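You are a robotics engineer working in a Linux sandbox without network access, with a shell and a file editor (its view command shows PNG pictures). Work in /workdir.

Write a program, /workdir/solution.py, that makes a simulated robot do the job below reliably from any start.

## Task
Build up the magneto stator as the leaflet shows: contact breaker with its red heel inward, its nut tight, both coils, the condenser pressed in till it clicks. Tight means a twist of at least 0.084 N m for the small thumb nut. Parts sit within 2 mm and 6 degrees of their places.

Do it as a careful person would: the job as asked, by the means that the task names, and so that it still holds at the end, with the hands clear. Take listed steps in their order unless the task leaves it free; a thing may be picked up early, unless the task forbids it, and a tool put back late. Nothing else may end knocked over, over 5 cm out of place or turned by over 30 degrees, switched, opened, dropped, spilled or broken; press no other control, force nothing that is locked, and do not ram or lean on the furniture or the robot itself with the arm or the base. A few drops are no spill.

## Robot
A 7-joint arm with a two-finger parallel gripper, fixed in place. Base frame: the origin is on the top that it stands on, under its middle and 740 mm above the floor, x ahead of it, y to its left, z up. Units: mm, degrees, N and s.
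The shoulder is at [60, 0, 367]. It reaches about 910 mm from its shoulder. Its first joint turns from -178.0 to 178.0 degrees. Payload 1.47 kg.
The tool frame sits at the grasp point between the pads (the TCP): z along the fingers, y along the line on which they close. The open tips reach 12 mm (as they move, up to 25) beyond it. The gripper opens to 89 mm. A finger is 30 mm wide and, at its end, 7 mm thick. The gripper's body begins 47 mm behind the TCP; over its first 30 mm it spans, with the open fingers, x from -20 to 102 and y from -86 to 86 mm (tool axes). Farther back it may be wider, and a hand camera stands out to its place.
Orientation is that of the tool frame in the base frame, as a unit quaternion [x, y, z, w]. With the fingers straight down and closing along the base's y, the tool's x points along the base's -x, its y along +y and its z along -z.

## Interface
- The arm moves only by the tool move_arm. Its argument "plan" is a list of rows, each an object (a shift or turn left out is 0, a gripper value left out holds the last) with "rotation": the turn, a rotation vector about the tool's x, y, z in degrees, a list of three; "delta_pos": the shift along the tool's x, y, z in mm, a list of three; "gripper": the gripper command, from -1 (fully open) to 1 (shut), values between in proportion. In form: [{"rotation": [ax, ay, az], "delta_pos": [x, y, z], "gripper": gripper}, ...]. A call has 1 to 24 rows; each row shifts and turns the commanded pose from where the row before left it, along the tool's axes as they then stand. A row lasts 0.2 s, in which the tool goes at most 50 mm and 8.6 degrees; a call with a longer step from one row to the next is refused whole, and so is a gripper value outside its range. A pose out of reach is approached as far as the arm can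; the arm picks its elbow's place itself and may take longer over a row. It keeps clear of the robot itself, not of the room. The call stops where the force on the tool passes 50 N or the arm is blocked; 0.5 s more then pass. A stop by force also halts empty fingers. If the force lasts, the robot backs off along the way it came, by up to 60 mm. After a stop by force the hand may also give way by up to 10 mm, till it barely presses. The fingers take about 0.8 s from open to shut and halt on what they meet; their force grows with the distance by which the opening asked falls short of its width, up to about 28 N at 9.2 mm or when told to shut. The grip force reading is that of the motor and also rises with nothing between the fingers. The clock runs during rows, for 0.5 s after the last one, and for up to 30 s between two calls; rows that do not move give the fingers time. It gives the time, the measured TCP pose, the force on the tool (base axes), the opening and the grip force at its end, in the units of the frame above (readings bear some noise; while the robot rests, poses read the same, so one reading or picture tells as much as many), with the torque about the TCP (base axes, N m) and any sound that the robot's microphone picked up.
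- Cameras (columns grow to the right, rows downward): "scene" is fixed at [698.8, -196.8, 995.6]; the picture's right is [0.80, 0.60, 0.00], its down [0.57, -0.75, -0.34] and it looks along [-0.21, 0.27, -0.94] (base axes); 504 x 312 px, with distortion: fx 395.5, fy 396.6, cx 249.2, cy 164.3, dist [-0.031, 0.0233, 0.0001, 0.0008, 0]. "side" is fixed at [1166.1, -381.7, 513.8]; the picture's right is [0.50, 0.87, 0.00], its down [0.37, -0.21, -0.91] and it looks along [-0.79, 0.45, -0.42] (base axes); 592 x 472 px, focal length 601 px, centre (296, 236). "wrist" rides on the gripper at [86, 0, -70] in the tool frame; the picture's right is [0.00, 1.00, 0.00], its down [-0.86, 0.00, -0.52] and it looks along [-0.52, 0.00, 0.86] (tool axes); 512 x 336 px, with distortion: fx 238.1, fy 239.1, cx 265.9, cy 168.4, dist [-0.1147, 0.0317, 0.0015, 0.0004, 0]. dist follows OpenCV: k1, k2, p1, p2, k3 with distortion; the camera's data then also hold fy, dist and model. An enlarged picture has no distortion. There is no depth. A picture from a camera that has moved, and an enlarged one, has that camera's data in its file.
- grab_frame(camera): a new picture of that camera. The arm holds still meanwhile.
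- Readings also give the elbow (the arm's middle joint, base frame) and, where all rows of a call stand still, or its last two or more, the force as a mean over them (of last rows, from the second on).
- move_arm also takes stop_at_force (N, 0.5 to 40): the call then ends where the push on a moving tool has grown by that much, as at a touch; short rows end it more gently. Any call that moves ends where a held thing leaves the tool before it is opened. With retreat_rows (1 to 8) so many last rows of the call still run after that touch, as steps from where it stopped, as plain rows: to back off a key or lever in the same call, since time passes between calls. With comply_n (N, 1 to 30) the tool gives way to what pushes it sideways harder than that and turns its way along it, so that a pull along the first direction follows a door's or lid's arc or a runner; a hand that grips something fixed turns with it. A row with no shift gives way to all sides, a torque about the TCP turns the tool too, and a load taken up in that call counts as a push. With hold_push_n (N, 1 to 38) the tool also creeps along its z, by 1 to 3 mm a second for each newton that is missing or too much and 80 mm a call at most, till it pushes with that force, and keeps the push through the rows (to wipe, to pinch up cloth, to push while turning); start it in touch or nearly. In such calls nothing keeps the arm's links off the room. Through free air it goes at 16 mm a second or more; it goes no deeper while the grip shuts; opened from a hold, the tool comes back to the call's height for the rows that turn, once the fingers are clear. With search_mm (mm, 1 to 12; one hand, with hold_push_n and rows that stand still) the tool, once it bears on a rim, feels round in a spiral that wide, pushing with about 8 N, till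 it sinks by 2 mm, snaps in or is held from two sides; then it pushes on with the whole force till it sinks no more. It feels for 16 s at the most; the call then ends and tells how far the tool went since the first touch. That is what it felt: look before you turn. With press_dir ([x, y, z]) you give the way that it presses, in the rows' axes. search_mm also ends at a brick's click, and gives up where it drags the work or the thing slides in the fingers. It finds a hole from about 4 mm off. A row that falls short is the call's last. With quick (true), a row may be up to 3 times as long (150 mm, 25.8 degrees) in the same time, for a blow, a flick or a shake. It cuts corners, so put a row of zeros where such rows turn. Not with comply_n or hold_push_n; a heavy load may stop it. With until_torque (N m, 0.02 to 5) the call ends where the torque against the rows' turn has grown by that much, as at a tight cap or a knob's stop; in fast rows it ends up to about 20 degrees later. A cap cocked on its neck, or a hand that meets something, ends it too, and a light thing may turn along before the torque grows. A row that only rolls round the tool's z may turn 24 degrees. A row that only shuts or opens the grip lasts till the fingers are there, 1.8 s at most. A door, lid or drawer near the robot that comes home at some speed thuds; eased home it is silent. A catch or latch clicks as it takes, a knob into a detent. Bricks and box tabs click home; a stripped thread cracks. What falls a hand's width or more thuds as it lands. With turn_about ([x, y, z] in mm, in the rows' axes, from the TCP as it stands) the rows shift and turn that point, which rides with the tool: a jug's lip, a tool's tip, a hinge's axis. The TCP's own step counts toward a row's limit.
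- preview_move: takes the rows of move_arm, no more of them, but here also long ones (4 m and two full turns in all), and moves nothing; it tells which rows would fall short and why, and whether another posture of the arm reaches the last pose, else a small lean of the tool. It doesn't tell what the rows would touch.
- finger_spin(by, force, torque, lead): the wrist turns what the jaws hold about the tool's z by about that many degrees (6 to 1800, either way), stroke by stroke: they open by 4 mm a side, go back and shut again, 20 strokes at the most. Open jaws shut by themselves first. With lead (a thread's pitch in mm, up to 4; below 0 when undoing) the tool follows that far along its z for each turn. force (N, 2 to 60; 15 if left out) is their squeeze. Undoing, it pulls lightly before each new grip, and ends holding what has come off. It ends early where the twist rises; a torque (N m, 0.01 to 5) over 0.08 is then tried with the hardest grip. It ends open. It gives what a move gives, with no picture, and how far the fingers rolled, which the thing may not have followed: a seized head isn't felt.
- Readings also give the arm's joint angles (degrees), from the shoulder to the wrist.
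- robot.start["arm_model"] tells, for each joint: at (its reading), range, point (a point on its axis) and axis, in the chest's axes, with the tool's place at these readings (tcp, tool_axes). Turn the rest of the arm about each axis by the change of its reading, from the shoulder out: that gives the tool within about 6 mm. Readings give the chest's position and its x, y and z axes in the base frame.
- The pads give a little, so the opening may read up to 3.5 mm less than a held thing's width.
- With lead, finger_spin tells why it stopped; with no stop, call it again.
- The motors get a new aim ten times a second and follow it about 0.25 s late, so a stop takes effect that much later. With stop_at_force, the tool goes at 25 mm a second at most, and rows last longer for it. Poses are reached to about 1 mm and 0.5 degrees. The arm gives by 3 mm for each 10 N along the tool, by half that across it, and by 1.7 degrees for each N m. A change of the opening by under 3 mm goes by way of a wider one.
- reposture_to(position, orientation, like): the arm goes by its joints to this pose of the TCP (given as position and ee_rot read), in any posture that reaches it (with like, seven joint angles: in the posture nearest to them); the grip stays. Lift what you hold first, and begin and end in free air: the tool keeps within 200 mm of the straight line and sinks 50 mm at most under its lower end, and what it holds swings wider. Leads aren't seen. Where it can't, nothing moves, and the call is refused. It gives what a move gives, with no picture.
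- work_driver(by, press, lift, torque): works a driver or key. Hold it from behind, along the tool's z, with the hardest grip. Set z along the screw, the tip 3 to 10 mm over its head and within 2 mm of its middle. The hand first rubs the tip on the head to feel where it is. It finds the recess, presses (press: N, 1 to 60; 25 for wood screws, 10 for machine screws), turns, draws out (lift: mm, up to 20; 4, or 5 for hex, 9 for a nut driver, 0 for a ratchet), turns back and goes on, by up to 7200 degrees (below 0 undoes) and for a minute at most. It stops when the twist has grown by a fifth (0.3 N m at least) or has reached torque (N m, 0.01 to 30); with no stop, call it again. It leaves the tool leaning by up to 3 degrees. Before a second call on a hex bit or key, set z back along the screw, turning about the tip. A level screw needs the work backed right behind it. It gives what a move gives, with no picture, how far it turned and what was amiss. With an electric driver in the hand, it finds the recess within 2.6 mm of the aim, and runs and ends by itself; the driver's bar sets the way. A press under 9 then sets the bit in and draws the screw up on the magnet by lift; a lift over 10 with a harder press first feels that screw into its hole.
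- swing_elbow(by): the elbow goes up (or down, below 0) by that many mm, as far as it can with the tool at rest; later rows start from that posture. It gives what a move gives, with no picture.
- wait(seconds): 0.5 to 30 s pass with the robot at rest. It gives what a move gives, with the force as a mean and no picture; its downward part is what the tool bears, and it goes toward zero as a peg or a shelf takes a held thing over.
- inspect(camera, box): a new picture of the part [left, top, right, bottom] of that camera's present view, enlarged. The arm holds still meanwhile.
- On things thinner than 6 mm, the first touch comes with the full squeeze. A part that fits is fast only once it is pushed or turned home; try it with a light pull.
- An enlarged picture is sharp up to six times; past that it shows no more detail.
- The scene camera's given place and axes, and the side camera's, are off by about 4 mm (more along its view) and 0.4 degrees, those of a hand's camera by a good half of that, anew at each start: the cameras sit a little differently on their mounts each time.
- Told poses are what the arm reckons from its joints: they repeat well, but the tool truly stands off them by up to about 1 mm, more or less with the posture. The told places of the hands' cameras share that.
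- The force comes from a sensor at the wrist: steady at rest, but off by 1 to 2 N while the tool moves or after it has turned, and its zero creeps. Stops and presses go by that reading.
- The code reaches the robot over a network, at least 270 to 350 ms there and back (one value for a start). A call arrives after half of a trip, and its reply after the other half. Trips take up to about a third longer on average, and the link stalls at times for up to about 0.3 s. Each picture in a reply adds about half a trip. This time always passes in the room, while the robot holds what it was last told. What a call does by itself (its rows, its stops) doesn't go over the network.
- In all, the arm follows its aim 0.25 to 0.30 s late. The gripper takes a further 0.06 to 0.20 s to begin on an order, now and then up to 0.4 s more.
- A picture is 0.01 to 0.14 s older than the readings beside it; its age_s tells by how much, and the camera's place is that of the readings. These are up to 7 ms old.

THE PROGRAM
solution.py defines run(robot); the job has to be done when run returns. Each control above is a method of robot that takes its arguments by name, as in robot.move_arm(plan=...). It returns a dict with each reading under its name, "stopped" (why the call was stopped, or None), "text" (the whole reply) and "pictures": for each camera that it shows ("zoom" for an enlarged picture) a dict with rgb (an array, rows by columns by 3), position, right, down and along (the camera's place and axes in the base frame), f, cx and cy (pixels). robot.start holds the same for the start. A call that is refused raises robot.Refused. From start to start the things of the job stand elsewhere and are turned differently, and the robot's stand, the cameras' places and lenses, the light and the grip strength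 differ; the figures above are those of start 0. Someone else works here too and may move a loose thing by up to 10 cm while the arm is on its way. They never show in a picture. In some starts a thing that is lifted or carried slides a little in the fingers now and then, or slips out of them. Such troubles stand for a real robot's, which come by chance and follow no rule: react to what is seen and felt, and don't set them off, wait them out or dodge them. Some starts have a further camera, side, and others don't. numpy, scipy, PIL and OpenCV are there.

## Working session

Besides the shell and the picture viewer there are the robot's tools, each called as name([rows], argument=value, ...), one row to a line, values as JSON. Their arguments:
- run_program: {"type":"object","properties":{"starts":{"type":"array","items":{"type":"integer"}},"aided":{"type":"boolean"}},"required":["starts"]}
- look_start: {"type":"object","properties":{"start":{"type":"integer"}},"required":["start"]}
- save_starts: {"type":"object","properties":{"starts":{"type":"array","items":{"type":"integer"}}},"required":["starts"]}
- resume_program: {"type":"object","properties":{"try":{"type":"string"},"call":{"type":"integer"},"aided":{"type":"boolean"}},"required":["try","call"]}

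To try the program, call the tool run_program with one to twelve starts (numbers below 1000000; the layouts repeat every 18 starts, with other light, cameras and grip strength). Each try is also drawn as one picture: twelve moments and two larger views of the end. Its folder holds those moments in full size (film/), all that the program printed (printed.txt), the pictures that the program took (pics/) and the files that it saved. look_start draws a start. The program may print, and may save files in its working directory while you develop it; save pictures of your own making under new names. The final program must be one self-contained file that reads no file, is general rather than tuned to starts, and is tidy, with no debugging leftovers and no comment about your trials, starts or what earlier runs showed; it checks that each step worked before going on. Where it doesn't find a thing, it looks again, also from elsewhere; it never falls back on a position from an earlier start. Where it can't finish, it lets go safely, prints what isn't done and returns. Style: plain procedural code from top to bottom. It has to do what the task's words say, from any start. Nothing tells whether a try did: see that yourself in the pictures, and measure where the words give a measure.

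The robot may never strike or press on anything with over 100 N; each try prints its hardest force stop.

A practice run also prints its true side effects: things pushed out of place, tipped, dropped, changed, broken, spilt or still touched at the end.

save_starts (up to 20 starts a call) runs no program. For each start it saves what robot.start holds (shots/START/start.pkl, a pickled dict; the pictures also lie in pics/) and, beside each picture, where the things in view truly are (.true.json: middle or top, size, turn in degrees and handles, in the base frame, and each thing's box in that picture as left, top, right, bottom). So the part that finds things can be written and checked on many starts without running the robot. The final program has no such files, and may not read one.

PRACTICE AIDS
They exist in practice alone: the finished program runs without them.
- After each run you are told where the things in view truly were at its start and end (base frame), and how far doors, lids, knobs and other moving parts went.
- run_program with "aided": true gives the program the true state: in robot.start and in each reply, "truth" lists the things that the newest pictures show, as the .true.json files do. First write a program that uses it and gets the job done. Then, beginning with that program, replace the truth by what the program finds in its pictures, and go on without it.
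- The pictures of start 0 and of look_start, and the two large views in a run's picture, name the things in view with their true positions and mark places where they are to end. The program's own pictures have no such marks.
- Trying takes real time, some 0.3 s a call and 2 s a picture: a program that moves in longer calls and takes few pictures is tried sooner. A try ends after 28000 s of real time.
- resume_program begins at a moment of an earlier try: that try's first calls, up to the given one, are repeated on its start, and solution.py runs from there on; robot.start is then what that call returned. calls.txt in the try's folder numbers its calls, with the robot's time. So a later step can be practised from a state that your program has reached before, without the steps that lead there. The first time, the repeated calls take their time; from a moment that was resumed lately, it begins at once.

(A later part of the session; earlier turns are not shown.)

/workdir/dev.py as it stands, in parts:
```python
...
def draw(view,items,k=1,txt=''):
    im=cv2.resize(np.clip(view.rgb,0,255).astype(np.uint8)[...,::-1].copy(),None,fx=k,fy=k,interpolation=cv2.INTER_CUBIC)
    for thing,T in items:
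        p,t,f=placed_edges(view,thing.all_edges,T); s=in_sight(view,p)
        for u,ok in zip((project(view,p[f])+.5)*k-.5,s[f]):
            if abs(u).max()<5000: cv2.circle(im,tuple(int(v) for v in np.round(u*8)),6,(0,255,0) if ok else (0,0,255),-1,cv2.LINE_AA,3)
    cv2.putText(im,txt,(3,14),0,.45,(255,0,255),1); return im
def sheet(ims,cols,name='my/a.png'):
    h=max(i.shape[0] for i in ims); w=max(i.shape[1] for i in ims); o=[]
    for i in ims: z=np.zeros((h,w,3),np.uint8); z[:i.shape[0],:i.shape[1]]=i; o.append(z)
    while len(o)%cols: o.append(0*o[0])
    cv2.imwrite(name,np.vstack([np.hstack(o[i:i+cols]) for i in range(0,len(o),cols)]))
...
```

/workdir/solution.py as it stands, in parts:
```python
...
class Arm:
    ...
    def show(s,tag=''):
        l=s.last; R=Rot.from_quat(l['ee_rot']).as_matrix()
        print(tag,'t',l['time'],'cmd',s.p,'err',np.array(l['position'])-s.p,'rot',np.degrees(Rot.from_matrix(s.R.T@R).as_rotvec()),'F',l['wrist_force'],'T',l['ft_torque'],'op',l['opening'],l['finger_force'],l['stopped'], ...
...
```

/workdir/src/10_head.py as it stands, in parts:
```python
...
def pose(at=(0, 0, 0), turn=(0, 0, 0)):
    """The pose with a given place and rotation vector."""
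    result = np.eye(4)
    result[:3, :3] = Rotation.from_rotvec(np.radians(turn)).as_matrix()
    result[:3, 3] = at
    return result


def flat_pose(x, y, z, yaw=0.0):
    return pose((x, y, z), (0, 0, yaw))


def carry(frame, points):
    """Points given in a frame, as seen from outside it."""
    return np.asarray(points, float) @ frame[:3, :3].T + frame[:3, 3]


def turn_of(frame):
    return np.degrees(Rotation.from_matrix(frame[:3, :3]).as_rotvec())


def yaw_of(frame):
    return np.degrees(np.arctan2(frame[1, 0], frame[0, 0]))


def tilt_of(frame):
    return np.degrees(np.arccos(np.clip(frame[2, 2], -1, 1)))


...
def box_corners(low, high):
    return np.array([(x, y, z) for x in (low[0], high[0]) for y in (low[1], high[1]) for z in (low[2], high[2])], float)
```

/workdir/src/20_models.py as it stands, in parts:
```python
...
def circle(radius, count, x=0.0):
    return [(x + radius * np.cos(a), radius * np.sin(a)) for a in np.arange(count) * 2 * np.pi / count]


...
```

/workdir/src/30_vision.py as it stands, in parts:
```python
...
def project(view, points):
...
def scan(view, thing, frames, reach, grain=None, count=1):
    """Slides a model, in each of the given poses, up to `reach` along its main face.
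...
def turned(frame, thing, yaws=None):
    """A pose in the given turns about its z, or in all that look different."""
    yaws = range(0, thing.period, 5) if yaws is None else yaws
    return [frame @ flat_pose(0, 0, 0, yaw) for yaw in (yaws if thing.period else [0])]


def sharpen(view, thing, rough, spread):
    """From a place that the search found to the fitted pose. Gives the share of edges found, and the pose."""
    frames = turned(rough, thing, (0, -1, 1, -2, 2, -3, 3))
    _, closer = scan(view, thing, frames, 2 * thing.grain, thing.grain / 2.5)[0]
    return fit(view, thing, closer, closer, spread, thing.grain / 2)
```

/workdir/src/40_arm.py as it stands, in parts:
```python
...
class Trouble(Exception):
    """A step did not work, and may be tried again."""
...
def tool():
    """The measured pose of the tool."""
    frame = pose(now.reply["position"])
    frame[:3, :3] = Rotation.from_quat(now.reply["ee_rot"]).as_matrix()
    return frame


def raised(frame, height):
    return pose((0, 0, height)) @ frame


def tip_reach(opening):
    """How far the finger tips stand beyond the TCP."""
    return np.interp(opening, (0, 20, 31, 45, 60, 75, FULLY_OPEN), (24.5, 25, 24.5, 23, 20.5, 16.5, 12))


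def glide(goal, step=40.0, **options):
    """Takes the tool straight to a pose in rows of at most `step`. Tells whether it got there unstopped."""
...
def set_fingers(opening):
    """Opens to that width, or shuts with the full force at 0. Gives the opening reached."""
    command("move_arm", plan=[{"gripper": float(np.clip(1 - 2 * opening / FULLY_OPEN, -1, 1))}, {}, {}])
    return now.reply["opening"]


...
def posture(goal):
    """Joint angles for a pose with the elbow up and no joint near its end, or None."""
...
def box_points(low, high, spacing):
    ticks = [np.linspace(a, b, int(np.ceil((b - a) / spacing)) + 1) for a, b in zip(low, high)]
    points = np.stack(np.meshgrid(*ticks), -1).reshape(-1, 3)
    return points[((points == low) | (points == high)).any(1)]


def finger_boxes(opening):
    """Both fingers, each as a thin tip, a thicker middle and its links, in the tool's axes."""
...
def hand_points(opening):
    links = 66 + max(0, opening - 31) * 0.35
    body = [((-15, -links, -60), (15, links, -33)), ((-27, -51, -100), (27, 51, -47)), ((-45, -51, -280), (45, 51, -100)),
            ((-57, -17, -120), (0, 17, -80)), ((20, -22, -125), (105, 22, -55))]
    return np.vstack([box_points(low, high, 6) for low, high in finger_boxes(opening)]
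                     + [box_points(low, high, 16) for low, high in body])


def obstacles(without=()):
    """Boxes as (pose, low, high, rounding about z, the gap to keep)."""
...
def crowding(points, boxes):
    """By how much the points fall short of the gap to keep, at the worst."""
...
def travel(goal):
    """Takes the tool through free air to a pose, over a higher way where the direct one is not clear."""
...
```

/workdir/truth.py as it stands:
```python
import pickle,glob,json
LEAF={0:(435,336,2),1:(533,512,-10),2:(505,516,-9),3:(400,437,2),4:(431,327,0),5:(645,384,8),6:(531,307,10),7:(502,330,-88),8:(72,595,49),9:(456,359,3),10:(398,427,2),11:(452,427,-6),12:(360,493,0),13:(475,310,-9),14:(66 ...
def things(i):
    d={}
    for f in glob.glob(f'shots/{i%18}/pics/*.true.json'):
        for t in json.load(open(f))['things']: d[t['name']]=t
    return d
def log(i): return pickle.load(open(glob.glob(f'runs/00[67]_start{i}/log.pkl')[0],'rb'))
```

View /workdir/my/a.png

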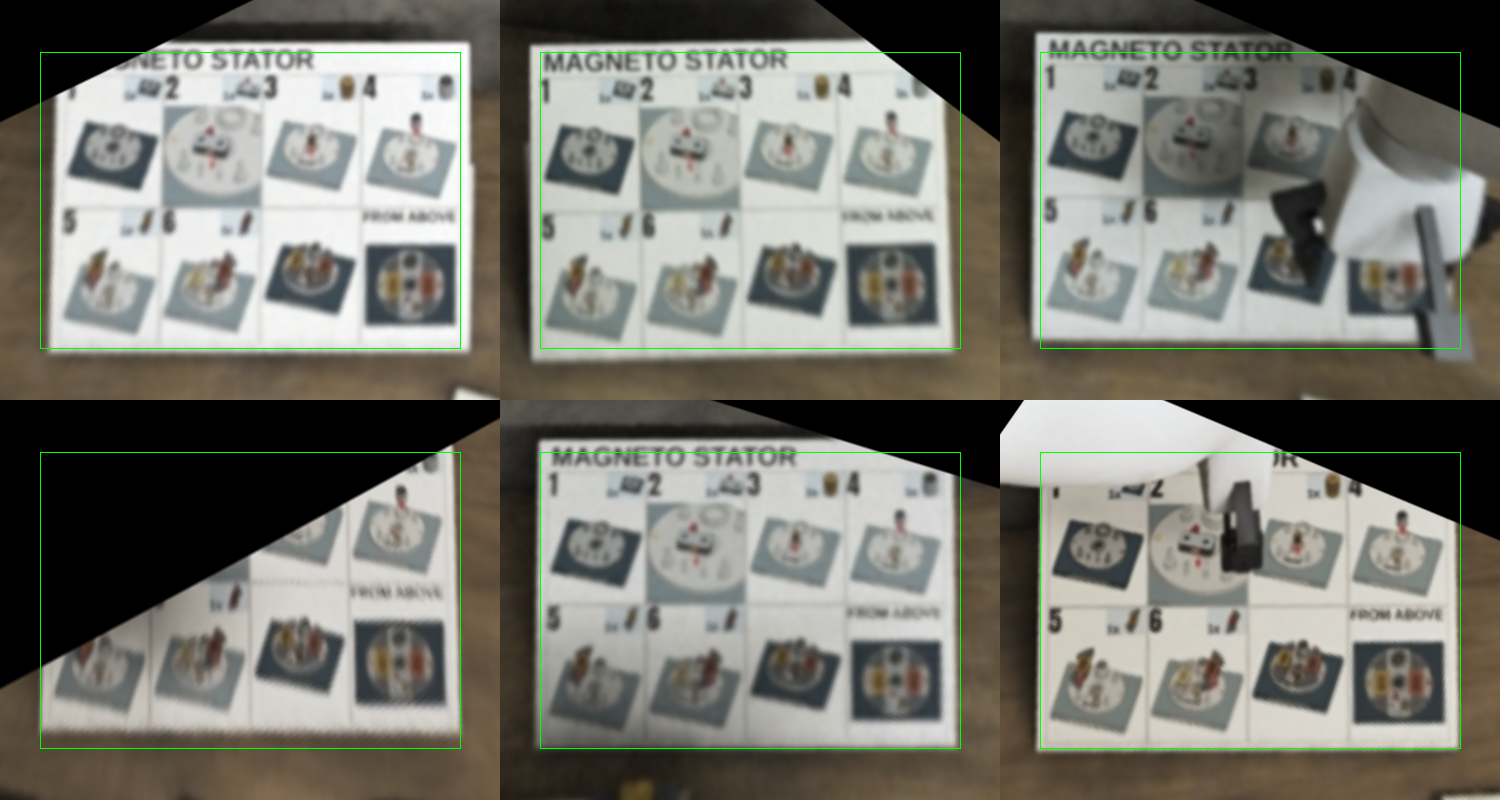

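```bash
cd /workdir && cat > src/50_find.py <<'E'

# ---------------------------------------------------------------- finding things

LYING = (20, 20, 0.7, 0.5, 0.5, 20)
HELD = (4, 0.7, 1.0, 1.5, 3, 1.5)
PARTS = (BREAKER, NUT, CONDENSER, IGNITION, LIGHTING)


def lies(thing):
    return now.lies[thing.name][1]


def wrist_view(thing=None, frame=None, margin=0.0):
    """A picture from the hand, enlarged on a thing if one is given."""
    height, width = now.lens.rgb.shape[:2]
    low, high = np.zeros(2), np.array([width, height])
    if thing is not None:
        now.lens.pose = tool() @ now.camera @ now.mount
        grown = (margin, margin, 0)
        pixels = project(now.lens, carry(frame, box_corners(thing.low - grown, thing.high + grown)))
        half = max(np.ptp(pixels, axis=0) / high) * high / 2
        half = np.clip(half, high / 12, high / 2)
        middle = np.clip((pixels.min(0) + pixels.max(0)) / 2, half, high - half)
        low, high = middle - half, middle + half
    picture = now.robot.inspect(camera="wrist", box=[int(round(v)) for v in (*low, *high)])["pictures"]["zoom"]
    gap = max(now.reply["opening"], GRIPS[now.held[0].name][0] + 1 if now.held else 0)
    blocks = [(tool(), *box) for box in finger_boxes(gap)]
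    blocks.append((tool(), np.array([-27, -70, -150]), np.array([27, 70, -40])))
    if now.held and now.held[0] is not thing:
        blocks.append((tool() @ now.held[1], now.held[0].low, now.held[0].high))
    if thing is PLATE:
        blocks += [(frame @ SEATS[part.name], part.low + (0, 0, 1), part.high) for part in now.done]
    return make_view(picture, now.mount, blocks)


def measure(thing, reach):
    """Measures closely a thing that lies within `reach` of where it was last seen."""
    view = wrist_view(thing, lies(thing), reach if thing is not PLATE else reach - 15)
    score, rough = scan(view, thing, turned(lies(thing), thing), reach)[0]
    share, frame = sharpen(view, thing, rough, LYING)
    note("measure", thing.name, score, share, vec(inv(lies(thing)) @ frame))
    now.lies[thing.name] = (thing, frame)
    return frame


def measure_held():
    """Measures how the held part sits in the fingers."""
    thing, in_hand = now.held
    expected = tool() @ in_hand
    view = wrist_view(thing, expected, 4)
    score, rough = scan(view, thing, [expected], 4, thing.grain / 2)[0]
    share, frame = fit(view, thing, rough, expected, HELD, thing.grain)
    note("held", thing.name, score, share, vec(inv(expected) @ frame))
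    now.held = (thing, inv(tool()) @ frame)


def calibrate():
    """Finds how the hand's camera truly sits, from three views of the plate round the tool's axis."""
    x, y = lies(PLATE)[:2, 3]
    bearing = np.degrees(np.arctan2(y - now.shoulder[1], x - now.shoulder[0]))
    cameras, seen = [], []
    for yaw in (-120, 0, 120):
        travel(flat_pose(x, y, 105, bearing + yaw) @ DOWN)
        view = wrist_view(PLATE, lies(PLATE), 0)
        score, rough = scan(view, PLATE, turned(lies(PLATE), PLATE), 20)[0]
        share, frame = sharpen(view, PLATE, rough, (20, 20, 3, 0.7, 0.7, 20))
        cameras.append(view.pose @ inv(now.mount))
        seen.append(inv(view.pose) @ frame)
    marks = np.array([(x, y, 35) for x, y in circle(30, 4)])

    def misses(values):
        mount, plate = pose(values[:3], values[3:6]), frame @ flat_pose(*values[6:8], 0, values[8])
        plate = flat_pose(*plate[:2, 3], 0, yaw_of(plate))
        gaps = [carry(camera @ mount @ local, marks) - carry(plate, marks) for camera, local in zip(cameras, seen)]
        return np.r_[np.ravel(gaps) / 0.4, values[:3] / 2.5, values[3:6] / 0.25]

    best = least_squares(misses, np.zeros(9))
    now.mount = pose(best.x[:3], best.x[3:6])
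    now.lies[PLATE.name] = (PLATE, cameras[-1] @ now.mount @ seen[-1])
    note("mount", best.x[:6], abs(best.fun[:-6]).max() * 0.4)

E
cat > src/60_job.py <<'E'

# ---------------------------------------------------------------- the steps

HOVER = 58
SPARE = 12


def plan_grip(thing, where):
    """The best pose of the tool for gripping a part: upright if it can be, and clear of everything."""
    width, spot = GRIPS[thing.name]
    hand, load = hand_points(width + SPARE), carry(where, box_points(thing.low, thing.high, 8))
    boxes, best = obstacles([thing.name, BOARD.name]), (np.inf, None)
    rolls = (0, 5, -5, 10, -10, 15, -15) if thing.period else (0,)
    leans = sorted((abs(pitch) + 2.5 * abs(roll), pitch, roll) for pitch in range(-28, 29, 4) for roll in rolls)
    for strain, pitch, roll in leans:
        if strain >= best[0]:
            break
        for yaw in range(0, 360, 180 if thing.period else 15):
            grip = pose(spot, (0, 0, yaw)) @ pose(turn=(roll, pitch, 0)) @ DOWN @ pose((0, 0, -tip_reach(width)))
            at = where @ grip
            above = at @ pose((0, 0, -HOVER))
            joints = posture(at)
            if joints is None or posture(above) is None:
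                continue
            if thing.period and posture(lies(PLATE) @ SEATS[thing.name] @ grip) is None:
                continue
            lifted = load + above[:3, 3] - at[:3, 3]
            points = np.vstack([carry(at, hand), carry(above, hand), lifted])
            cost = strain + 6 * crowding(points, boxes) + abs(joints[6]) / 90
            if cost < best[0]:
                best = (cost, at)
    if best[1] is None:
        raise Trouble(f"the {thing.name} is out of reach")
    note("grip", thing.name, best[0], tilt_of(best[1] @ DOWN), posture(best[1]))
    return best[1]


def pick_up(thing):
    width = GRIPS[thing.name][0]
    at = plan_grip(thing, lies(thing))
    set_fingers(FULLY_OPEN - 20)
    travel(at @ pose((0, 0, -HOVER)))
    before = lies(thing)
    where = measure(thing, 10)
    if not thing.period:
        where = flat_pose(*where[:3, 3], yaw_of(at))
        at = pose(where[:3, 3] - before[:3, 3]) @ at
    else:
        where = flat_pose(*where[:3, 3], yaw_of(where))
        at = where @ inv(before) @ at
    set_fingers(width + SPARE)
    glide(at @ pose((0, 0, -20)))
    glide(at, 5, stop_at_force=8)
    set_fingers(0)
    now.held = (thing, inv(tool()) @ where)
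    measure_held()
    glide(at @ pose((0, 0, -HOVER)), 15)
    measure_held()


def over_seat(thing, height):
    return lies(PLATE) @ raised(SEATS[thing.name], height) @ inv(now.held[1])


def bring(thing, height, yaw=0):
    """Carries the held part over its seat and lines it up `height` above it."""
    seat = SEATS[thing.name] @ flat_pose(0, 0, 0, yaw)
    def goal(height):
        plate = lies(PLATE)
        return flat_pose(*plate[:3, 3], yaw_of(plate)) @ raised(seat, height) @ inv(now.held[1])
    travel(goal(80 - seat[2, 3]))
    measure_held()
    measure(PLATE, 15)
    glide(goal(height), 8)
    measure_held()
    measure(PLATE, 5)
    note("off", vec(inv(goal(height)) @ tool()))
    glide(goal(height))
    note("off", vec(inv(goal(height)) @ tool()))
    return goal


def let_go(thing):
    set_fingers(GRIPS[thing.name][0] + 6)
    now.held = None
    glide(raised(now.aim, 45), 15)
    now.lies[thing.name] = (thing, lies(PLATE) @ SEATS[thing.name])
    measure(thing, 3)
    now.done.append(thing)


def height_over_seat(thing):
    return (inv(lies(PLATE) @ SEATS[thing.name]) @ tool() @ now.held[1])[2, 3]


def run(robot):
    now.__dict__.clear()
    now.robot, now.reply, now.arm = robot, robot.start, robot.start["arm_model"]
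    now.chest = pose(robot.start["chest position"])
    now.shoulder = carry(now.chest, now.arm["point"][0])
    now.aim, now.held, now.done, now.lies, now.mount = tool(), None, [], {}, np.eye(4)
    now.lens = make_view(robot.start["pictures"]["wrist"])
    now.camera = inv(tool()) @ now.lens.pose
    survey()
    glide(raised(now.aim, max(0, 340 - now.aim[2, 3])))
    travel(flat_pose(*lies(PLATE)[:2, 3], 340, 0) @ DOWN)
    survey()
    calibrate()

    pick_up(BREAKER)
    goal = bring(BREAKER, 20)
    for h in (14, 10, 6, 2.5):
        glide(goal(h), 1, stop_at_force=8)
        note("h", height_over_seat(BREAKER))
    let_go(BREAKER)

    pick_up(NUT)
    goal = bring(NUT, 10.5, -90)
    for h in (8, 7, 6, 5, 4):
        ok = glide(goal(h), 0.5, stop_at_force=4)
        note("h", height_over_seat(NUT))
        if not ok:
            break
    measure_held()
    for _ in range(4):
        command("finger_spin", by=1080, force=15, torque=0.13, lead=0.7)
        now.aim = tool()
        note("h", height_over_seat(NUT))
        measure_held()
    let_go(NUT)

    pick_up(CONDENSER)
    goal = bring(CONDENSER, 11, 0)
    for h in (8, 6, 4, 3, 2, 1, 0, -1, -2, -3, -4, -5, -6, -7):
        ok = glide(goal(h), 0.5, stop_at_force=20)
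        note("h", height_over_seat(CONDENSER))
        if not ok or now.reply["wrist_force"][2] > 30:
            break
    measure_held()
    glide(raised(now.aim, now.reply["wrist_force"][2] * 0.3))
    let_go(CONDENSER)

    for coil in (IGNITION, LIGHTING):
        pick_up(coil)
        goal = bring(coil, 17)
        for h in (12, 8, 4, 1, -1):
            ok = glide(goal(h), 1, stop_at_force=8)
            note("h", height_over_seat(coil))
            if not ok:
                break
        let_go(coil)
    glide(raised(now.aim, 100))
E
cat > src/90_dev.py <<'E'

# ================================================================ development only
import pickle as _pickle, time as _time, traceback as _tb, re as _re
np.set_printoptions(precision=2, suppress=True, linewidth=200)
_log, _fits, _views = [], [], []
def vec(T): return np.r_[T[:3, 3], turn_of(T)]
def note(*a): _log.append(' '.join('%.2f' % v if isinstance(v, float) else str(v) for v in a))
_command = command
def command(name, **k):
    r = _command(name, **k)
    extra = ' / '.join(l for l in r['text'].split('\n') if not _re.match(r'(time|position|ee_rot|wrist_force|ft_torque|opening|finger_force|joint angles|elbow|chest \w+|truth):', l))[:420]
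    _log.append('  > %s%s t%.0f p%s F%s Tz%s op%.1f/%.0f %s %s' % (name[:6], len(k.get('plan', '')) or '', r['time'], r['position'], r['wrist_force'], r['ft_torque'][2], r['opening'], r['finger_force'], r['stopped'] or '', extra))
    return r
_make_view = make_view
def make_view(picture, *a, **k):
    v = _make_view(picture, *a, **k); v.index = len(_views)
    _views.append(dict(pic=picture, pose=v.pose.copy(), blocks=v.blocks, tool=tool(), held=now.held and (now.held[0].name, now.held[1]), opening=now.reply['opening'], truth=now.reply.get('truth')))
    return v
_fit = fit
def fit(view, thing, frame, prior, *a):
    r = _fit(view, thing, frame, prior, *a); _fits.append((view.index, thing.name, r[1], r[0], prior)); _log.append('  # fit %d view %d %s %.2f' % (len(_fits) - 1, view.index, thing.name, r[0])); return r
_run = run
def run(robot):
    t0 = _time.process_time()
    try: _run(robot)
    except Exception: _log.append(_tb.format_exc()); print(_tb.format_exc()[-500:])
    open('dev.txt', 'w').write('\n'.join(_log) + '\ncpu %.1f\n' % (_time.process_time() - t0)); _pickle.dump(dict(views=_views, fits=_fits), open('dev.pkl', 'wb'))
E
cat > src/91_truth.py <<'E'
_LEAF={0:(435,336,2),1:(533,512,-10),2:(505,516,-9),3:(400,437,2),4:(431,327,0),5:(645,384,8),6:(531,307,10),7:(502,330,-88),8:(72,595,49),9:(456,359,3),10:(398,427,2),11:(452,427,-6),12:(360,493,0),13:(475,310,-9),14:(661,-56,-127),15:(449,331,-3),16:(665,-159,-38),17:(426,422,-6)}
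_BRK={0:(296,50),1:(287,218),2:(242,213),3:(303,150),4:(297,44),5:(320,135),6:(322,13),7:(190,644),8:(141,280),9:(312,86),10:(288,170),11:(289,147),12:(249,232),13:(277,37),14:(607,310),15:(299,64),16:(252,-184),17:(299,108)}
def survey():
    names={'stator plate':PLATE,'contact breaker':BREAKER,'small thumb nut':NUT,'condenser':CONDENSER,'ignition coil':IGNITION,'lighting coil':LIGHTING}
    tr=now.robot.start['truth']+(now.robot.grab_frame(camera='scene')['truth'] if now.lies else [])
    for t in tr:
        if t['name'] in names:
            m=names[t['name']]; c=t['centre']; T=flat_pose(c[0],c[1],t['foot_top_z'][0],t['yaw'])
            if 'coil' in m.name: T=T@flat_pose(0,0,0,90)@flat_pose(0,3,0)
            if m is BREAKER: T=T@flat_pose(0,-4,0); i=min(_BRK,key=lambda i:norm(np.subtract(_BRK[i],c[:2])))
            now.lies[m.name]=(m,T)
    x,y,a=_LEAF[i]; now.lies['leaflet']=(LEAFLET,flat_pose(x,y,0,a)@flat_pose(0,-96,0))
E
cat > build.sh <<'E'
#!/bin/bash
# build.sh final | dev | truth
cd /workdir
case $1 in
 final) cat src/[1-8]*.py > solution.py;;
 dev) cat src/[1-8]*.py src/90_dev.py > solution.py;;
 truth) cat src/[1-8]*.py src/90_dev.py src/91_truth.py > solution.py;;
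esac
python3 -m py_compile solution.py && wc -l solution.py
E
cat > show.py <<'E'
# show.py run fit-indices... : draws fits of a run
import sys
from dev import *
MOD={m.name:m for m in (PLATE,BREAKER,NUT,CONDENSER,IGNITION,LIGHTING,BOARD,LEAFLET)}
def load(run): return pickle.load(open(glob.glob('/workdir/runs/%s/dev.pkl'%run)[0],'rb'))
def getview(D,i):
    d=D['views'][i]; v=make_view(d['pic'],blocks=d['blocks']); v.pose=d['pose']; return v
if __name__=='__main__':
    D=load(sys.argv[1]); ims=[]
    for a in sys.argv[2:]:
        if a[0]=='v': ims.append(draw(getview(D,int(a[1:])),[],1,a)); continue
        i,n,T,q,_=D['fits'][int(a)]; ims.append(draw(getview(D,i),[(MOD[n],T)],1,'%s %s %.2f'%(a,n,q)))
    sheet(ims,3)
E
chmod +x build.sh; ./build.sh truth
cat > t2.py <<'E'
from dev import *
note=print
exec(open('src/91_truth.py').read())
for i in range(18):
    s=log(i)[0]['start']; now.__dict__.clear(); now.robot=SimpleNamespace(start=dict(s,truth=list(things(i).values()))); now.reply=s; now.arm=s['arm_model']; now.chest=pose(s['chest position']); now.shoulder=carry(now.chest,now.arm['point'][0]); now.lies={}; now.held=None
    survey(); out=[]; t0=time.time()
    note=lambda *a: out.append('%s c%.0f l%.0f q4=%.0f'%(a[1][:4],a[2],a[3],a[4][3]))
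    for m in PARTS:
        try: plan_grip(m,lies(m))
        except Trouble as e: out.append(str(e))
        del now.lies[m.name]
    print(i,' | '.join(out),'%.1fs'%(time.time()-t0))
E
python3 t2.py
```

```text
814 solution.pyTraceback (most recent call last):
  File "/workdir/t2.py", line 9, in <module>
    try: plan_grip(m,lies(m))
         ~~~~~~~~~^^^^^^^^^^^
  File "/workdir/src/60_job.py", line 34, in plan_grip
    note("grip", thing.name, best[0], tilt_of(best[1] @ DOWN), posture(best[1]))
    ^^^^
NameError: name 'note' is not defined. Did you mean: 'None'?
```

```bash
cd /workdir && sed -i '1s/.*/exec(open("dev.py").read())/' t2.py && python3 t2.py
```

```text
0 cont c0 l0 q4=173 | thum c0 l0 q4=168 | cond c0 l0 q4=97 | igni c59 l25 q4=162 | ligh c1 l0 q4=48 1.0s
1 cont c0 l0 q4=159 | thum c0 l0 q4=152 | cond c0 l0 q4=46 | igni c1 l0 q4=174 | ligh c1 l0 q4=60 0.2s
2 cont c1 l0 q4=166 | thum c0 l0 q4=154 | cond c0 l0 q4=77 | igni c24 l24 q4=151 | ligh c5 l4 q4=46 0.5s
3 cont c0 l0 q4=165 | thum c0 l0 q4=154 | cond c0 l0 q4=59 | igni c0 l0 q4=165 | ligh c16 l16 q4=44 0.3s
4 cont c0 l0 q4=173 | thum c0 l0 q4=165 | cond c0 l0 q4=104 | igni c0 l0 q4=172 | ligh c1 l0 q4=71 0.2s
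5 cont c0 l0 q4=163 | thum c0 l0 q4=157 | cond c0 l0 q4=66 | igni c1 l0 q4=166 | ligh c5 l4 q4=48 0.2s
6 cont c0 l0 q4=169 | thum c0 l0 q4=164 | cond c0 l0 q4=101 | igni c4 l4 q4=167 | ligh c0 l0 q4=81 0.3s
7 cont c0 l0 q4=74 | thum c0 l0 q4=82 | cond c4 l4 q4=173 | igni c8 l8 q4=48 | ligh c1 l0 q4=164 0.4s
8 cont c0 l0 q4=164 | thum c0 l0 q4=155 | cond c16 l16 q4=52 | igni c18 l6 q4=162 | ligh c0 l0 q4=48 1.4s
9 cont c0 l0 q4=168 | thum c0 l0 q4=162 | cond c0 l0 q4=85 | igni c4 l4 q4=172 | ligh c4 l4 q4=44 0.2s
10 cont c0 l0 q4=165 | thum c0 l0 q4=154 | cond c4 l4 q4=47 | igni c17 l6 q4=156 | ligh c0 l0 q4=84 0.6s
11 cont c0 l0 q4=167 | thum c0 l0 q4=157 | cond c0 l0 q4=80 | igni c0 l0 q4=164 | ligh c0 l0 q4=46 0.2s
12 cont c0 l0 q4=162 | thum c0 l0 q4=151 | cond c0 l0 q4=78 | igni c1 l0 q4=143 | ligh c4 l4 q4=43 0.2s
13 cont c4 l4 q4=173 | thum c3 l0 q4=174 | cond c0 l0 q4=112 | igni c12 l12 q4=175 | ligh c0 l0 q4=97 0.2s
14 cont c0 l0 q4=84 | thum c0 l0 q4=77 | cond c0 l0 q4=159 | igni c26 l10 q4=47 | ligh c1 l0 q4=153 0.5s
15 cont c0 l0 q4=172 | thum c0 l0 q4=170 | cond c0 l0 q4=107 | igni c16 l16 q4=175 | ligh c1 l0 q4=77 0.2s
16 cont c0 l0 q4=168 | thum c0 l0 q4=164 | cond c0 l0 q4=84 | igni c4 l4 q4=171 | ligh c13 l12 q4=46 0.3s
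17 cont c0 l0 q4=169 | thum c0 l0 q4=162 | cond c0 l0 q4=92 | igni c16 l16 q4=169 | ligh c0 l0 q4=79 0.3s
```

run_program(starts=[4], aided=true)

```text
start 4: the program ran to its end; ended at 396 s after 148 calls; force stops 0; side effects: none; picture: runs/008_start4/film.png
truly, at the start (base frame, mm): stator plate middle [517.0, 103.0, 26.0], turned -76.0 degrees; ignition coil middle [269.0, 117.0, 30.0], turned 148.0 degrees; lighting coil middle [722.0, 91.0, 30.0], turned -5.0 degrees; contact breaker middle [297.0, 44.0, 32.0], turned -12.0 degrees; small thumb nut middle [322.0, 112.0, 31.0], turned -20.0 degrees; condenser middle [628.0, 18.0, 34.0], turned 131.0 degrees
truly, at the end (base frame, mm): stator plate middle [516.0, 103.0, 26.0], turned -76.0 degrees; ignition coil middle [510.0, 129.0, 42.0], turned 104.0 degrees; lighting coil middle [524.0, 75.0, 42.0], turned -76.0 degrees; contact breaker middle [491.0, 96.0, 36.0], turned -77.0 degrees; small thumb nut middle [488.0, 87.0, 51.0], turned 132.0 degrees; condenser middle [548.0, 111.0, 45.0], turned 59.0 degrees; stator fittings board middle [708.0, 90.0, 10.0], turned 3.0 degrees; stator leaflet middle [431.0, 327.0, 133.0], turned 0.0 degrees; stator parts board middle [276.0, 86.0, 14.0], turned -20.0 degrees
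```

```bash
cd /workdir && grep -v '# fit' runs/008_start4/dev.txt | cut -c1-420 | head -150
```

```text
  > move_a1 t1 p[402.2, -206.7, 339.8] F[0.0, 0.3, 0.0] Tz0.0 op88.9/0  joints allow a turn about the tool's z of: [30.0, -330.0]
  > repost t5 p[517.0, 103.9, 340.0] F[0.0, 4.1, 0.0] Tz0.01 op88.9/0  
  > repost t8 p[517.2, 102.8, 104.6] F[0.2, 2.2, -0.3] Tz0.01 op88.9/0  
  > repost t12 p[517.3, 103.2, 104.3] F[0.3, 4.2, -0.1] Tz0.02 op88.9/0  
  > repost t16 p[517.1, 102.7, 104.4] F[0.2, 1.3, -0.3] Tz0.01 op88.9/0  
mount [ 1.16 -0.34 -0.48 -0.04  0.04  0.  ] 0.69
grip contact breaker 0.25 0.00 [ 10.65   9.85   0.   172.85   0.    -2.7   22.64]
  > move_a3 t19 p[517.1, 102.8, 104.3] F[0.4, 1.5, -0.2] Tz0.01 op68.9/0  mean force: [0.22, 1.56, -0.37] / joints allow a turn about the tool's z of: [340.0, -100.0]
  > repost t23 p[294.3, 44.8, 112.0] F[0.4, 4.2, -0.6] Tz0.02 op68.9/0  
measure contact breaker 0.91 0.89 [ 0.9  -0.34 -0.56 -0.12 -0.35 -0.44]
  > move_a3 t25 p[294.6, 44.9, 112.0] F[0.5, 4.4, -0.1] Tz0.02 op36.1/0  mean force: [0.63, 4.34, -0.18] / joints allow a turn about the tool's z of: [170.0, -240.0]
  > move_a1 t26 p[295.8, 43.8, 74.0] F[0.6, 4.3, -0.3] Tz0.02 op36.1/0  joints allow a turn about the tool's z of: [200.0, -250.0]
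  > move_a4 t28 p[295.5, 43.6, 54.1] F[0.2, 0.2, 0.1] Tz0.0 op36.1/0  joints allow a turn about the tool's z of: [200.0, -250.0]
  > move_a3 t30 p[295.8, 43.5, 54.4] F[0.2, -0.3, 0.0] Tz0.01 op23.5/28  mean force: [0.01, 0.02, 1.62] / joints allow a turn about the tool's z of: [200.0, -250.0]
held contact breaker 0.89 0.81 [ 0.49 -0.77  0.06 -0.02 -0.65  0.34]
  > move_a4 t32 p[295.2, 44.0, 111.6] F[0.3, 0.1, -0.2] Tz-0.01 op23.5/28  joints allow a turn about the tool's z of: [170.0, -240.0]
held contact breaker 0.89 0.78 [ 0.5  -0.18  0.25 -0.06 -0.1   0.03]
  > repost t35 p[492.0, 98.7, 106.7] F[-0.1, -1.0, -0.2] Tz-0.01 op23.5/28  
held contact breaker 0.84 0.79 [-0.81  1.34  0.55  0.04  0.16 -0.17]
measure stator plate 0.66 0.83 [-0.03 -0.15  0.66  0.15  0.07  0.17]
  > move_a4 t38 p[490.9, 97.0, 77.0] F[0.1, -0.9, 0.0] Tz0.01 op23.5/28  joints allow a turn about the tool's z of: [130.0, -310.0]
held contact breaker 0.84 0.78 [ 0.09 -0.68 -0.26 -0.24 -0.23  0.16]
measure stator plate 0.54 0.79 [-0.09 -0.46  0.42 -0.12 -0.   -0.09]
off [ 0.53  0.04  0.91 -0.    0.09 -0.14]
  > move_a1 t40 p[490.6, 97.2, 78.0] F[0.0, -0.8, -0.1] Tz0.0 op23.5/28  joints allow a turn about the tool's z of: [130.0, -310.0]
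off [ 0.25  0.28 -0.09 -0.09  0.16 -0.14]
  > move_a6 t42 p[491.3, 97.1, 71.9] F[0.0, -0.1, -0.2] Tz0.01 op23.5/28  joints allow a turn about the tool's z of: [130.0, -310.0]
h 14.07
  > move_a4 t44 p[490.8, 97.6, 67.9] F[-0.1, -0.4, 0.0] Tz0.0 op23.5/28  joints allow a turn about the tool's z of: [130.0, -310.0]
h 10.06
  > move_a4 t46 p[490.7, 97.7, 64.1] F[-0.2, -0.2, -0.1] Tz0.0 op23.5/28  joints allow a turn about the tool's z of: [130.0, -310.0]
h 6.27
  > move_a4 t47 p[490.8, 97.8, 60.2] F[0.3, 0.0, 0.1] Tz-0.01 op23.5/28  joints allow a turn about the tool's z of: [130.0, -310.0]
h 2.37
  > move_a3 t49 p[490.9, 97.8, 60.1] F[0.2, 0.0, 0.1] Tz0.0 op30.4/0  mean force: [0.15, -0.06, 0.15] / joints allow a turn about the tool's z of: [130.0, -310.0]
  > move_a3 t51 p[490.2, 97.8, 104.9] F[0.0, 0.0, -0.1] Tz-0.02 op30.4/0  joints allow a turn about the tool's z of: [130.0, -310.0]
measure contact breaker 0.74 0.71 [-0.13  0.58 -0.   -0.16  0.13 -0.44]
grip thumb nut 0.02 0.00 [ 23.11  12.19   0.   164.76  -0.01   3.06  -1.89]
  > move_a3 t53 p[490.6, 97.9, 104.8] F[-0.1, -0.1, 0.1] Tz-0.01 op68.4/0  mean force: [0.09, -0.05, 0.02] / joints allow a turn about the tool's z of: [130.0, -310.0]
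  > repost t56 p[322.0, 112.1, 115.7] F[0.2, 0.6, 0.1] Tz0.0 op68.4/0  
measure thumb nut 0.87 0.72 [ 1.56  0.02 -0.53  0.01 -0.04 -2.98]
  > move_a3 t59 p[322.3, 112.2, 115.6] F[0.2, 0.8, 0.2] Tz0.0 op25.3/0  mean force: [0.28, 0.75, 0.13] / joints allow a turn about the tool's z of: [180.0, -180.0]
  > move_a1 t60 p[323.4, 111.4, 77.3] F[0.3, 0.5, 0.2] Tz0.0 op25.3/0  joints allow a turn about the tool's z of: [230.0, -220.0]
  > move_a4 t61 p[323.4, 111.0, 57.4] F[0.2, 0.1, -0.1] Tz0.01 op25.3/0  joints allow a turn about the tool's z of: [230.0, -220.0]
  > move_a3 t63 p[323.0, 112.1, 57.5] F[0.0, 0.7, 0.1] Tz0.0 op12.8/28  mean force: [-0.01, 0.4, 0.05] / joints allow a turn about the tool's z of: [230.0, -220.0]
held thumb nut 0.83 0.77 [-0.16 -0.48 -0.43 -0.43 -0.01  0.04]
  > move_a4 t66 p[322.7, 111.1, 115.7] F[0.3, 0.2, -0.4] Tz-0.01 op12.8/28  joints allow a turn about the tool's z of: [180.0, -180.0]
held thumb nut 0.85 0.74 [ 0.08 -0.11  0.06 -0.08  0.16  0.04]
  > repost t71 p[490.0, 85.9, 119.4] F[-0.3, -3.2, -0.4] Tz0.0 op12.8/27  
held thumb nut 0.77 0.77 [-1.87  2.08 -0.3  -0.05 -0.09  0.  ]
measure stator plate 0.59 0.86 [-0.19  0.21 -0.54 -0.4   0.07 -0.19]
  > move_a4 t74 p[487.5, 88.2, 90.0] F[-0.2, -3.5, 0.3] Tz0.0 op12.8/28  joints allow a turn about the tool's z of: [40.0, -360.0]
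held thumb nut 0.82 0.76 [-0.18 -0.09 -0.11  0.15 -0.07  0.02]
measure stator plate 0.42 0.81 [-0.23  0.06  0.1   0.47  0.07  0.04]
off [ 0.05  0.23 -0.62  0.11 -0.17  0.18]
  > move_a1 t76 p[487.5, 88.3, 90.1] F[-0.2, -3.6, 0.0] Tz-0.01 op12.8/28  joints allow a turn about the tool's z of: [40.0, -360.0]
off [ 0.02  0.33 -0.72  0.11 -0.17  0.18]
  > move_a5 t78 p[487.5, 88.3, 87.5] F[-0.1, -0.2, -0.3] Tz-0.01 op12.8/28  joints allow a turn about the tool's z of: [40.0, -360.0]
h 8.74
  > move_a2 t79 p[487.6, 88.3, 86.3] F[0.2, 0.2, -0.2] Tz0.0 op12.8/28  joints allow a turn about the tool's z of: [40.0, -360.0]
h 7.54
  > move_a2 t80 p[487.5, 88.3, 84.8] F[0.1, -0.1, -0.5] Tz0.01 op12.8/28  joints allow a turn about the tool's z of: [40.0, -360.0]
h 6.04
  > move_a2 t82 p[487.5, 88.1, 84.1] F[0.4, 0.0, -0.1] Tz0.01 op12.8/28  joints allow a turn about the tool's z of: [40.0, -360.0]
h 5.34
  > move_a2 t83 p[487.5, 88.2, 82.8] F[0.3, -0.2, -0.9] Tz0.0 op12.8/28 stopped in row 2: the force on the tool changed by as much as was asked; the commanded pose now lies on the row's line, as far along as the tool got joints allow a turn about the tool's z of: [40.0, -360.0] / stopped in row 2: the force on the tool changed by as much as was asked; the commanded pose now lies on the row's line, as far along as the
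h 4.04
held thumb nut 0.81 0.81 [ 0.18  0.21  0.32 -0.15 -0.26 -0.01]
  > finger t153 p[488.9, 88.2, 81.7] F[-0.2, -0.1, -0.2] Tz-0.01 op20.0/0  mean force: [-0.09, -0.09, -0.11] / fingers rolled: 1080.0 / strokes: 7
h 3.22
held thumb nut 0.83 0.81 [ 1.05  0.39 -1.08  0.62  0.54  0.04]
  > finger t223 p[488.1, 87.6, 79.4] F[-0.1, -0.3, 0.0] Tz0.0 op20.0/0  mean force: [-0.11, -0.22, -0.14] / fingers rolled: 1080.0 / strokes: 7
h -0.15
held thumb nut 0.87 0.81 [-0.73  0.17  0.07  0.72 -0.32  0.05]
  > finger t248 p[487.9, 87.3, 80.0] F[0.4, 3.1, -0.5] Tz0.0 op20.9/0 the twist at the wrist rose to the torque asked for mean force: [0.46, 3.34, -0.44] / fingers rolled: 48.0 / strokes: 2 / stopped: the twist at the wrist rose to the torque asked for
h 0.61
held thumb nut 0.81 0.70 [ 3.05 -2.76 -0.27 -1.8  -0.86  0.  ]
  > finger t282 p[488.4, 87.3, 79.3] F[0.3, 3.4, -0.4] Tz0.01 op20.0/0 the twist at the wrist rose to the torque asked for mean force: [0.25, 3.22, -0.52] / fingers rolled: 214.0 / strokes: 5 / stopped: the twist at the wrist rose to the torque asked for
h -0.49
held thumb nut 0.82 0.83 [-0.21  1.72  0.47  0.93 -0.81 -0.03]
  > move_a3 t285 p[488.5, 87.3, 79.3] F[0.2, 3.0, -0.4] Tz0.0 op18.7/0  mean force: [0.24, 3.25, -0.41] / joints allow a turn about the tool's z of: [170.0, -270.0]
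  > move_a3 t286 p[488.6, 87.5, 124.4] F[0.4, 3.3, -0.1] Tz0.01 op18.7/0  joints allow a turn about the tool's z of: [170.0, -260.0]
measure thumb nut 0.85 0.80 [ -0.12  -0.47  -0.29   0.06  -0.21 -11.58]
grip condenser 0.06 0.00 [  1.79  42.79   0.   103.5   -0.    33.72   5.79]
  > move_a3 t289 p[488.7, 87.5, 124.0] F[0.4, 3.2, -0.4] Tz0.0 op68.4/0  mean force: [0.32, 3.13, -0.36] / joints allow a turn about the tool's z of: [170.0, -260.0]
  > repost t291 p[627.7, 18.2, 115.8] F[0.0, 3.3, -0.8] Tz0.0 op68.4/0  
measure condenser 0.92 0.80 [-0.74 -0.41 -1.36 -0.29  0.12  1.57]
  > move_a3 t293 p[627.7, 18.0, 115.8] F[0.5, 3.2, -0.6] Tz0.0 op30.4/0  mean force: [0.45, 3.31, -0.39] / joints allow a turn about the tool's z of: [200.0, -210.0]
  > move_a1 t295 p[628.9, 17.9, 76.0] F[0.1, 3.7, -0.6] Tz0.0 op30.4/0  joints allow a turn about the tool's z of: [200.0, -210.0]
  > move_a5 t296 p[629.0, 17.9, 56.8] F[0.2, 0.1, -0.1] Tz0.0 op30.4/0  joints allow a turn about the tool's z of: [200.0, -210.0]
  > move_a3 t298 p[628.7, 17.9, 56.3] F[-0.1, 0.2, 0.2] Tz0.0 op18.0/27  mean force: [-0.06, 0.19, 0.13] / joints allow a turn about the tool's z of: [200.0, -210.0]
held condenser 0.87 0.69 [-0.39 -0.42 -0.19 -0.43 -0.35  0.03]
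  > move_a4 t301 p[628.6, 18.1, 114.7] F[0.0, 0.0, -0.4] Tz-0.01 op18.0/29  joints allow a turn about the tool's z of: [200.0, -210.0]
held condenser 0.88 0.73 [ 0.14  0.03 -0.21  0.07 -0.03  0.14]
  > repost t304 p[549.6, 110.5, 118.1] F[0.1, -0.9, 0.0] Tz0.0 op18.0/28  
held condenser 0.87 0.82 [-0.78  2.07  0.04  0.05 -0.12 -0.2 ]
measure stator plate 0.65 0.77 [ 0.38 -0.18  0.28  0.05 -0.06  0.08]
  > move_a5 t307 p[548.4, 109.3, 79.3] F[-0.1, -0.7, -0.2] Tz0.0 op18.0/28  joints allow a turn about the tool's z of: [130.0, -300.0]
held condenser 0.90 0.77 [ 0.5  -0.98  0.07 -0.1  -0.11 -0.1 ]
measure stator plate 0.49 0.80 [ 0.4   0.21  0.32 -0.06 -0.   -0.15]
off [-0.26  1.05  0.31 -0.    0.22  0.2 ]
  > move_a1 t309 p[549.4, 109.5, 79.5] F[-0.1, -0.8, -0.1] Tz-0.01 op18.0/28  joints allow a turn about the tool's z of: [130.0, -300.0]
off [-0.21  0.03  0.12 -0.    0.22  0.2 ]
  > move_a6 t311 p[549.2, 109.3, 76.9] F[-0.1, -0.1, -0.4] Tz0.0 op18.0/28  joints allow a turn about the tool's z of: [130.0, -300.0]
h 8.17
  > move_a4 t313 p[549.3, 109.2, 75.0] F[-0.1, -0.2, -0.2] Tz0.0 op18.0/28  joints allow a turn about the tool's z of: [130.0, -300.0]
h 6.27
  > move_a4 t315 p[549.2, 109.4, 74.2] F[-0.9, 0.3, 2.6] Tz-0.01 op18.0/28  joints allow a turn about the tool's z of: [130.0, -300.0]
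h 5.47
  > move_a2 t316 p[549.1, 109.7, 73.9] F[-1.9, 0.3, 4.8] Tz0.0 op18.0/28  joints allow a turn about the tool's z of: [130.0, -300.0]
h 5.17
  > move_a2 t317 p[549.3, 109.8, 73.5] F[-1.9, 1.3, 4.7] Tz0.0 op18.0/28  joints allow a turn about the tool's z of: [130.0, -300.0]
h 4.77
  > move_a2 t319 p[549.1, 110.1, 73.2] F[-3.3, 1.1, 6.9] Tz0.0 op18.0/27  joints allow a turn about the tool's z of: [130.0, -300.0]
h 4.47
  > move_a2 t320 p[548.5, 110.0, 68.6] F[-0.6, 1.8, -0.1] Tz0.0 op18.0/28  joints allow a turn about the tool's z of: [130.0, -300.0]
h -0.13
  > move_a2 t321 p[548.7, 110.0, 68.6] F[-2.1, 2.4, 0.9] Tz0.0 op18.0/28  joints allow a turn about the tool's z of: [130.0, -300.0]
h -0.13
  > move_a2 t322 p[548.9, 110.1, 68.4] F[-3.2, 2.1, 2.8] Tz0.0 op18.0/28  joints allow a turn about the tool's z of: [130.0, -300.0]
h -0.33
  > move_a2 t324 p[548.4, 110.7, 67.5] F[-2.2, 2.9, 2.4] Tz-0.02 op18.0/28  joints allow a turn about the tool's z of: [130.0, -300.0] / heard: snap
h -1.23
  > move_a2 t325 p[548.4, 110.7, 67.5] F[-4.9, 1.8, 5.7] Tz0.0 op18.0/28  joints allow a turn about the tool's z of: [130.0, -300.0]
h -1.23
  > move_a2 t326 p[548.4, 110.7, 67.5] F[-5.9, 1.6, 7.8] Tz0.0 op18.0/28  joints allow a turn about the tool's z of: [130.0, -310.0]
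h -1.23
  > move_a2 t327 p[548.5, 110.7, 67.5] F[-7.3, 1.3, 10.0] Tz-0.01 op18.0/28  joints allow a turn about the tool's z of: [130.0, -310.0]
h -1.23
  > move_a2 t329 p[548.5, 110.7, 67.5] F[-8.6, 1.2, 12.3] Tz-0.02 op18.0/28  joints allow a turn about the tool's z of: [130.0, -310.0]
h -1.23
held condenser 0.86 0.71 [-0.68  0.55 -0.64  0.42  0.24 -0.24]
  > move_a1 t330 p[548.4, 110.6, 67.5] F[-5.0, 1.9, 5.6] Tz-0.02 op18.0/28  joints allow a turn about the tool's z of: [130.0, -300.0]
  > move_a3 t332 p[548.3, 110.6, 67.5] F[-0.2, 0.0, -0.1] Tz0.0 op23.5/0  mean force: [-0.17, 0.31, -0.1] / joints allow a turn about the tool's z of: [130.0, -310.0]
  > move_a3 t334 p[549.1, 109.0, 110.3] F[0.0, -0.5, -0.4] Tz-0.01 op23.5/0  joints allow a turn about the tool's z of: [130.0, -300.0]
measure condenser 0.91 0.78 [-0.94 -0.21 -1.04 -0.34 -0.4   7.33]
grip ignition coil 0.33 0.00 [ 28.58  11.03   0.   172.34   0.    -3.36 -29.43]
  > move_a3 t337 p[549.5, 109.0, 110.1] F[-0.2, -0.1, -0.3] Tz-0.01 op69.3/0  mean force: [-0.02, -0.13, -0.22] / joints allow a turn about the tool's z of: [130.0, -300.0]
  > repost t340 p[271.5, 115.8, 109.1] F[0.2, 0.4, -0.1] Tz0.0 op69.3/0  
measure ignition coil 0.85 0.94 [ 0.59  1.27 -0.91  0.07  0.39 -0.2 ]
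  > move_a3 t342 p[271.6, 115.8, 109.4] F[0.1, 0.4, 0.0] Tz-0.01 op32.3/0  mean force: [0.1, 0.39, -0.08] / joints allow a turn about the tool's z of: [220.0, -190.0]
  > move_a1 t344 p[272.4, 114.2, 70.8] F[0.1, 0.4, -0.3] Tz0.0 op32.3/0  joints allow a turn about the tool's z of: [260.0, -200.0]
  > move_a4 t345 p[272.1, 113.7, 50.2] F[-0.1, 0.1, -0.1] Tz0.01 op32.3/0  joints allow a turn about the tool's z of: [260.0, -200.0]
  > move_a3 t347 p[272.0, 113.7, 50.2] F[-0.1, -0.4, 0.5] Tz0.0 op20.0/28  mean force: [-0.04, -0.19, 0.25] / joints allow a turn about the tool's z of: [260.0, -200.0]
held ignition coil 0.83 0.91 [ 0.    1.24 -0.28  0.    0.23  0.07]
  > move_a4 t349 p[272.0, 114.4, 108.5] F[0.2, 0.1, -0.8] Tz0.0 op20.0/27  joints allow a turn about the tool's z of: [220.0, -190.0]
held ignition coil 0.79 0.90 [-0.03  0.52 -0.07  1.09  0.   -0.01]
  > repost t352 p[511.9, 127.1, 111.6] F[0.0, 0.3, -0.9] Tz0.0 op20.0/28  
held ignition coil 0.66 0.87 [-0.38 -0.69  0.46 -0.18  0.03  0.04]
measure stator plate 0.51 0.90 [-0.91 -0.14 -0.14  0.21  0.05  0.07]
```

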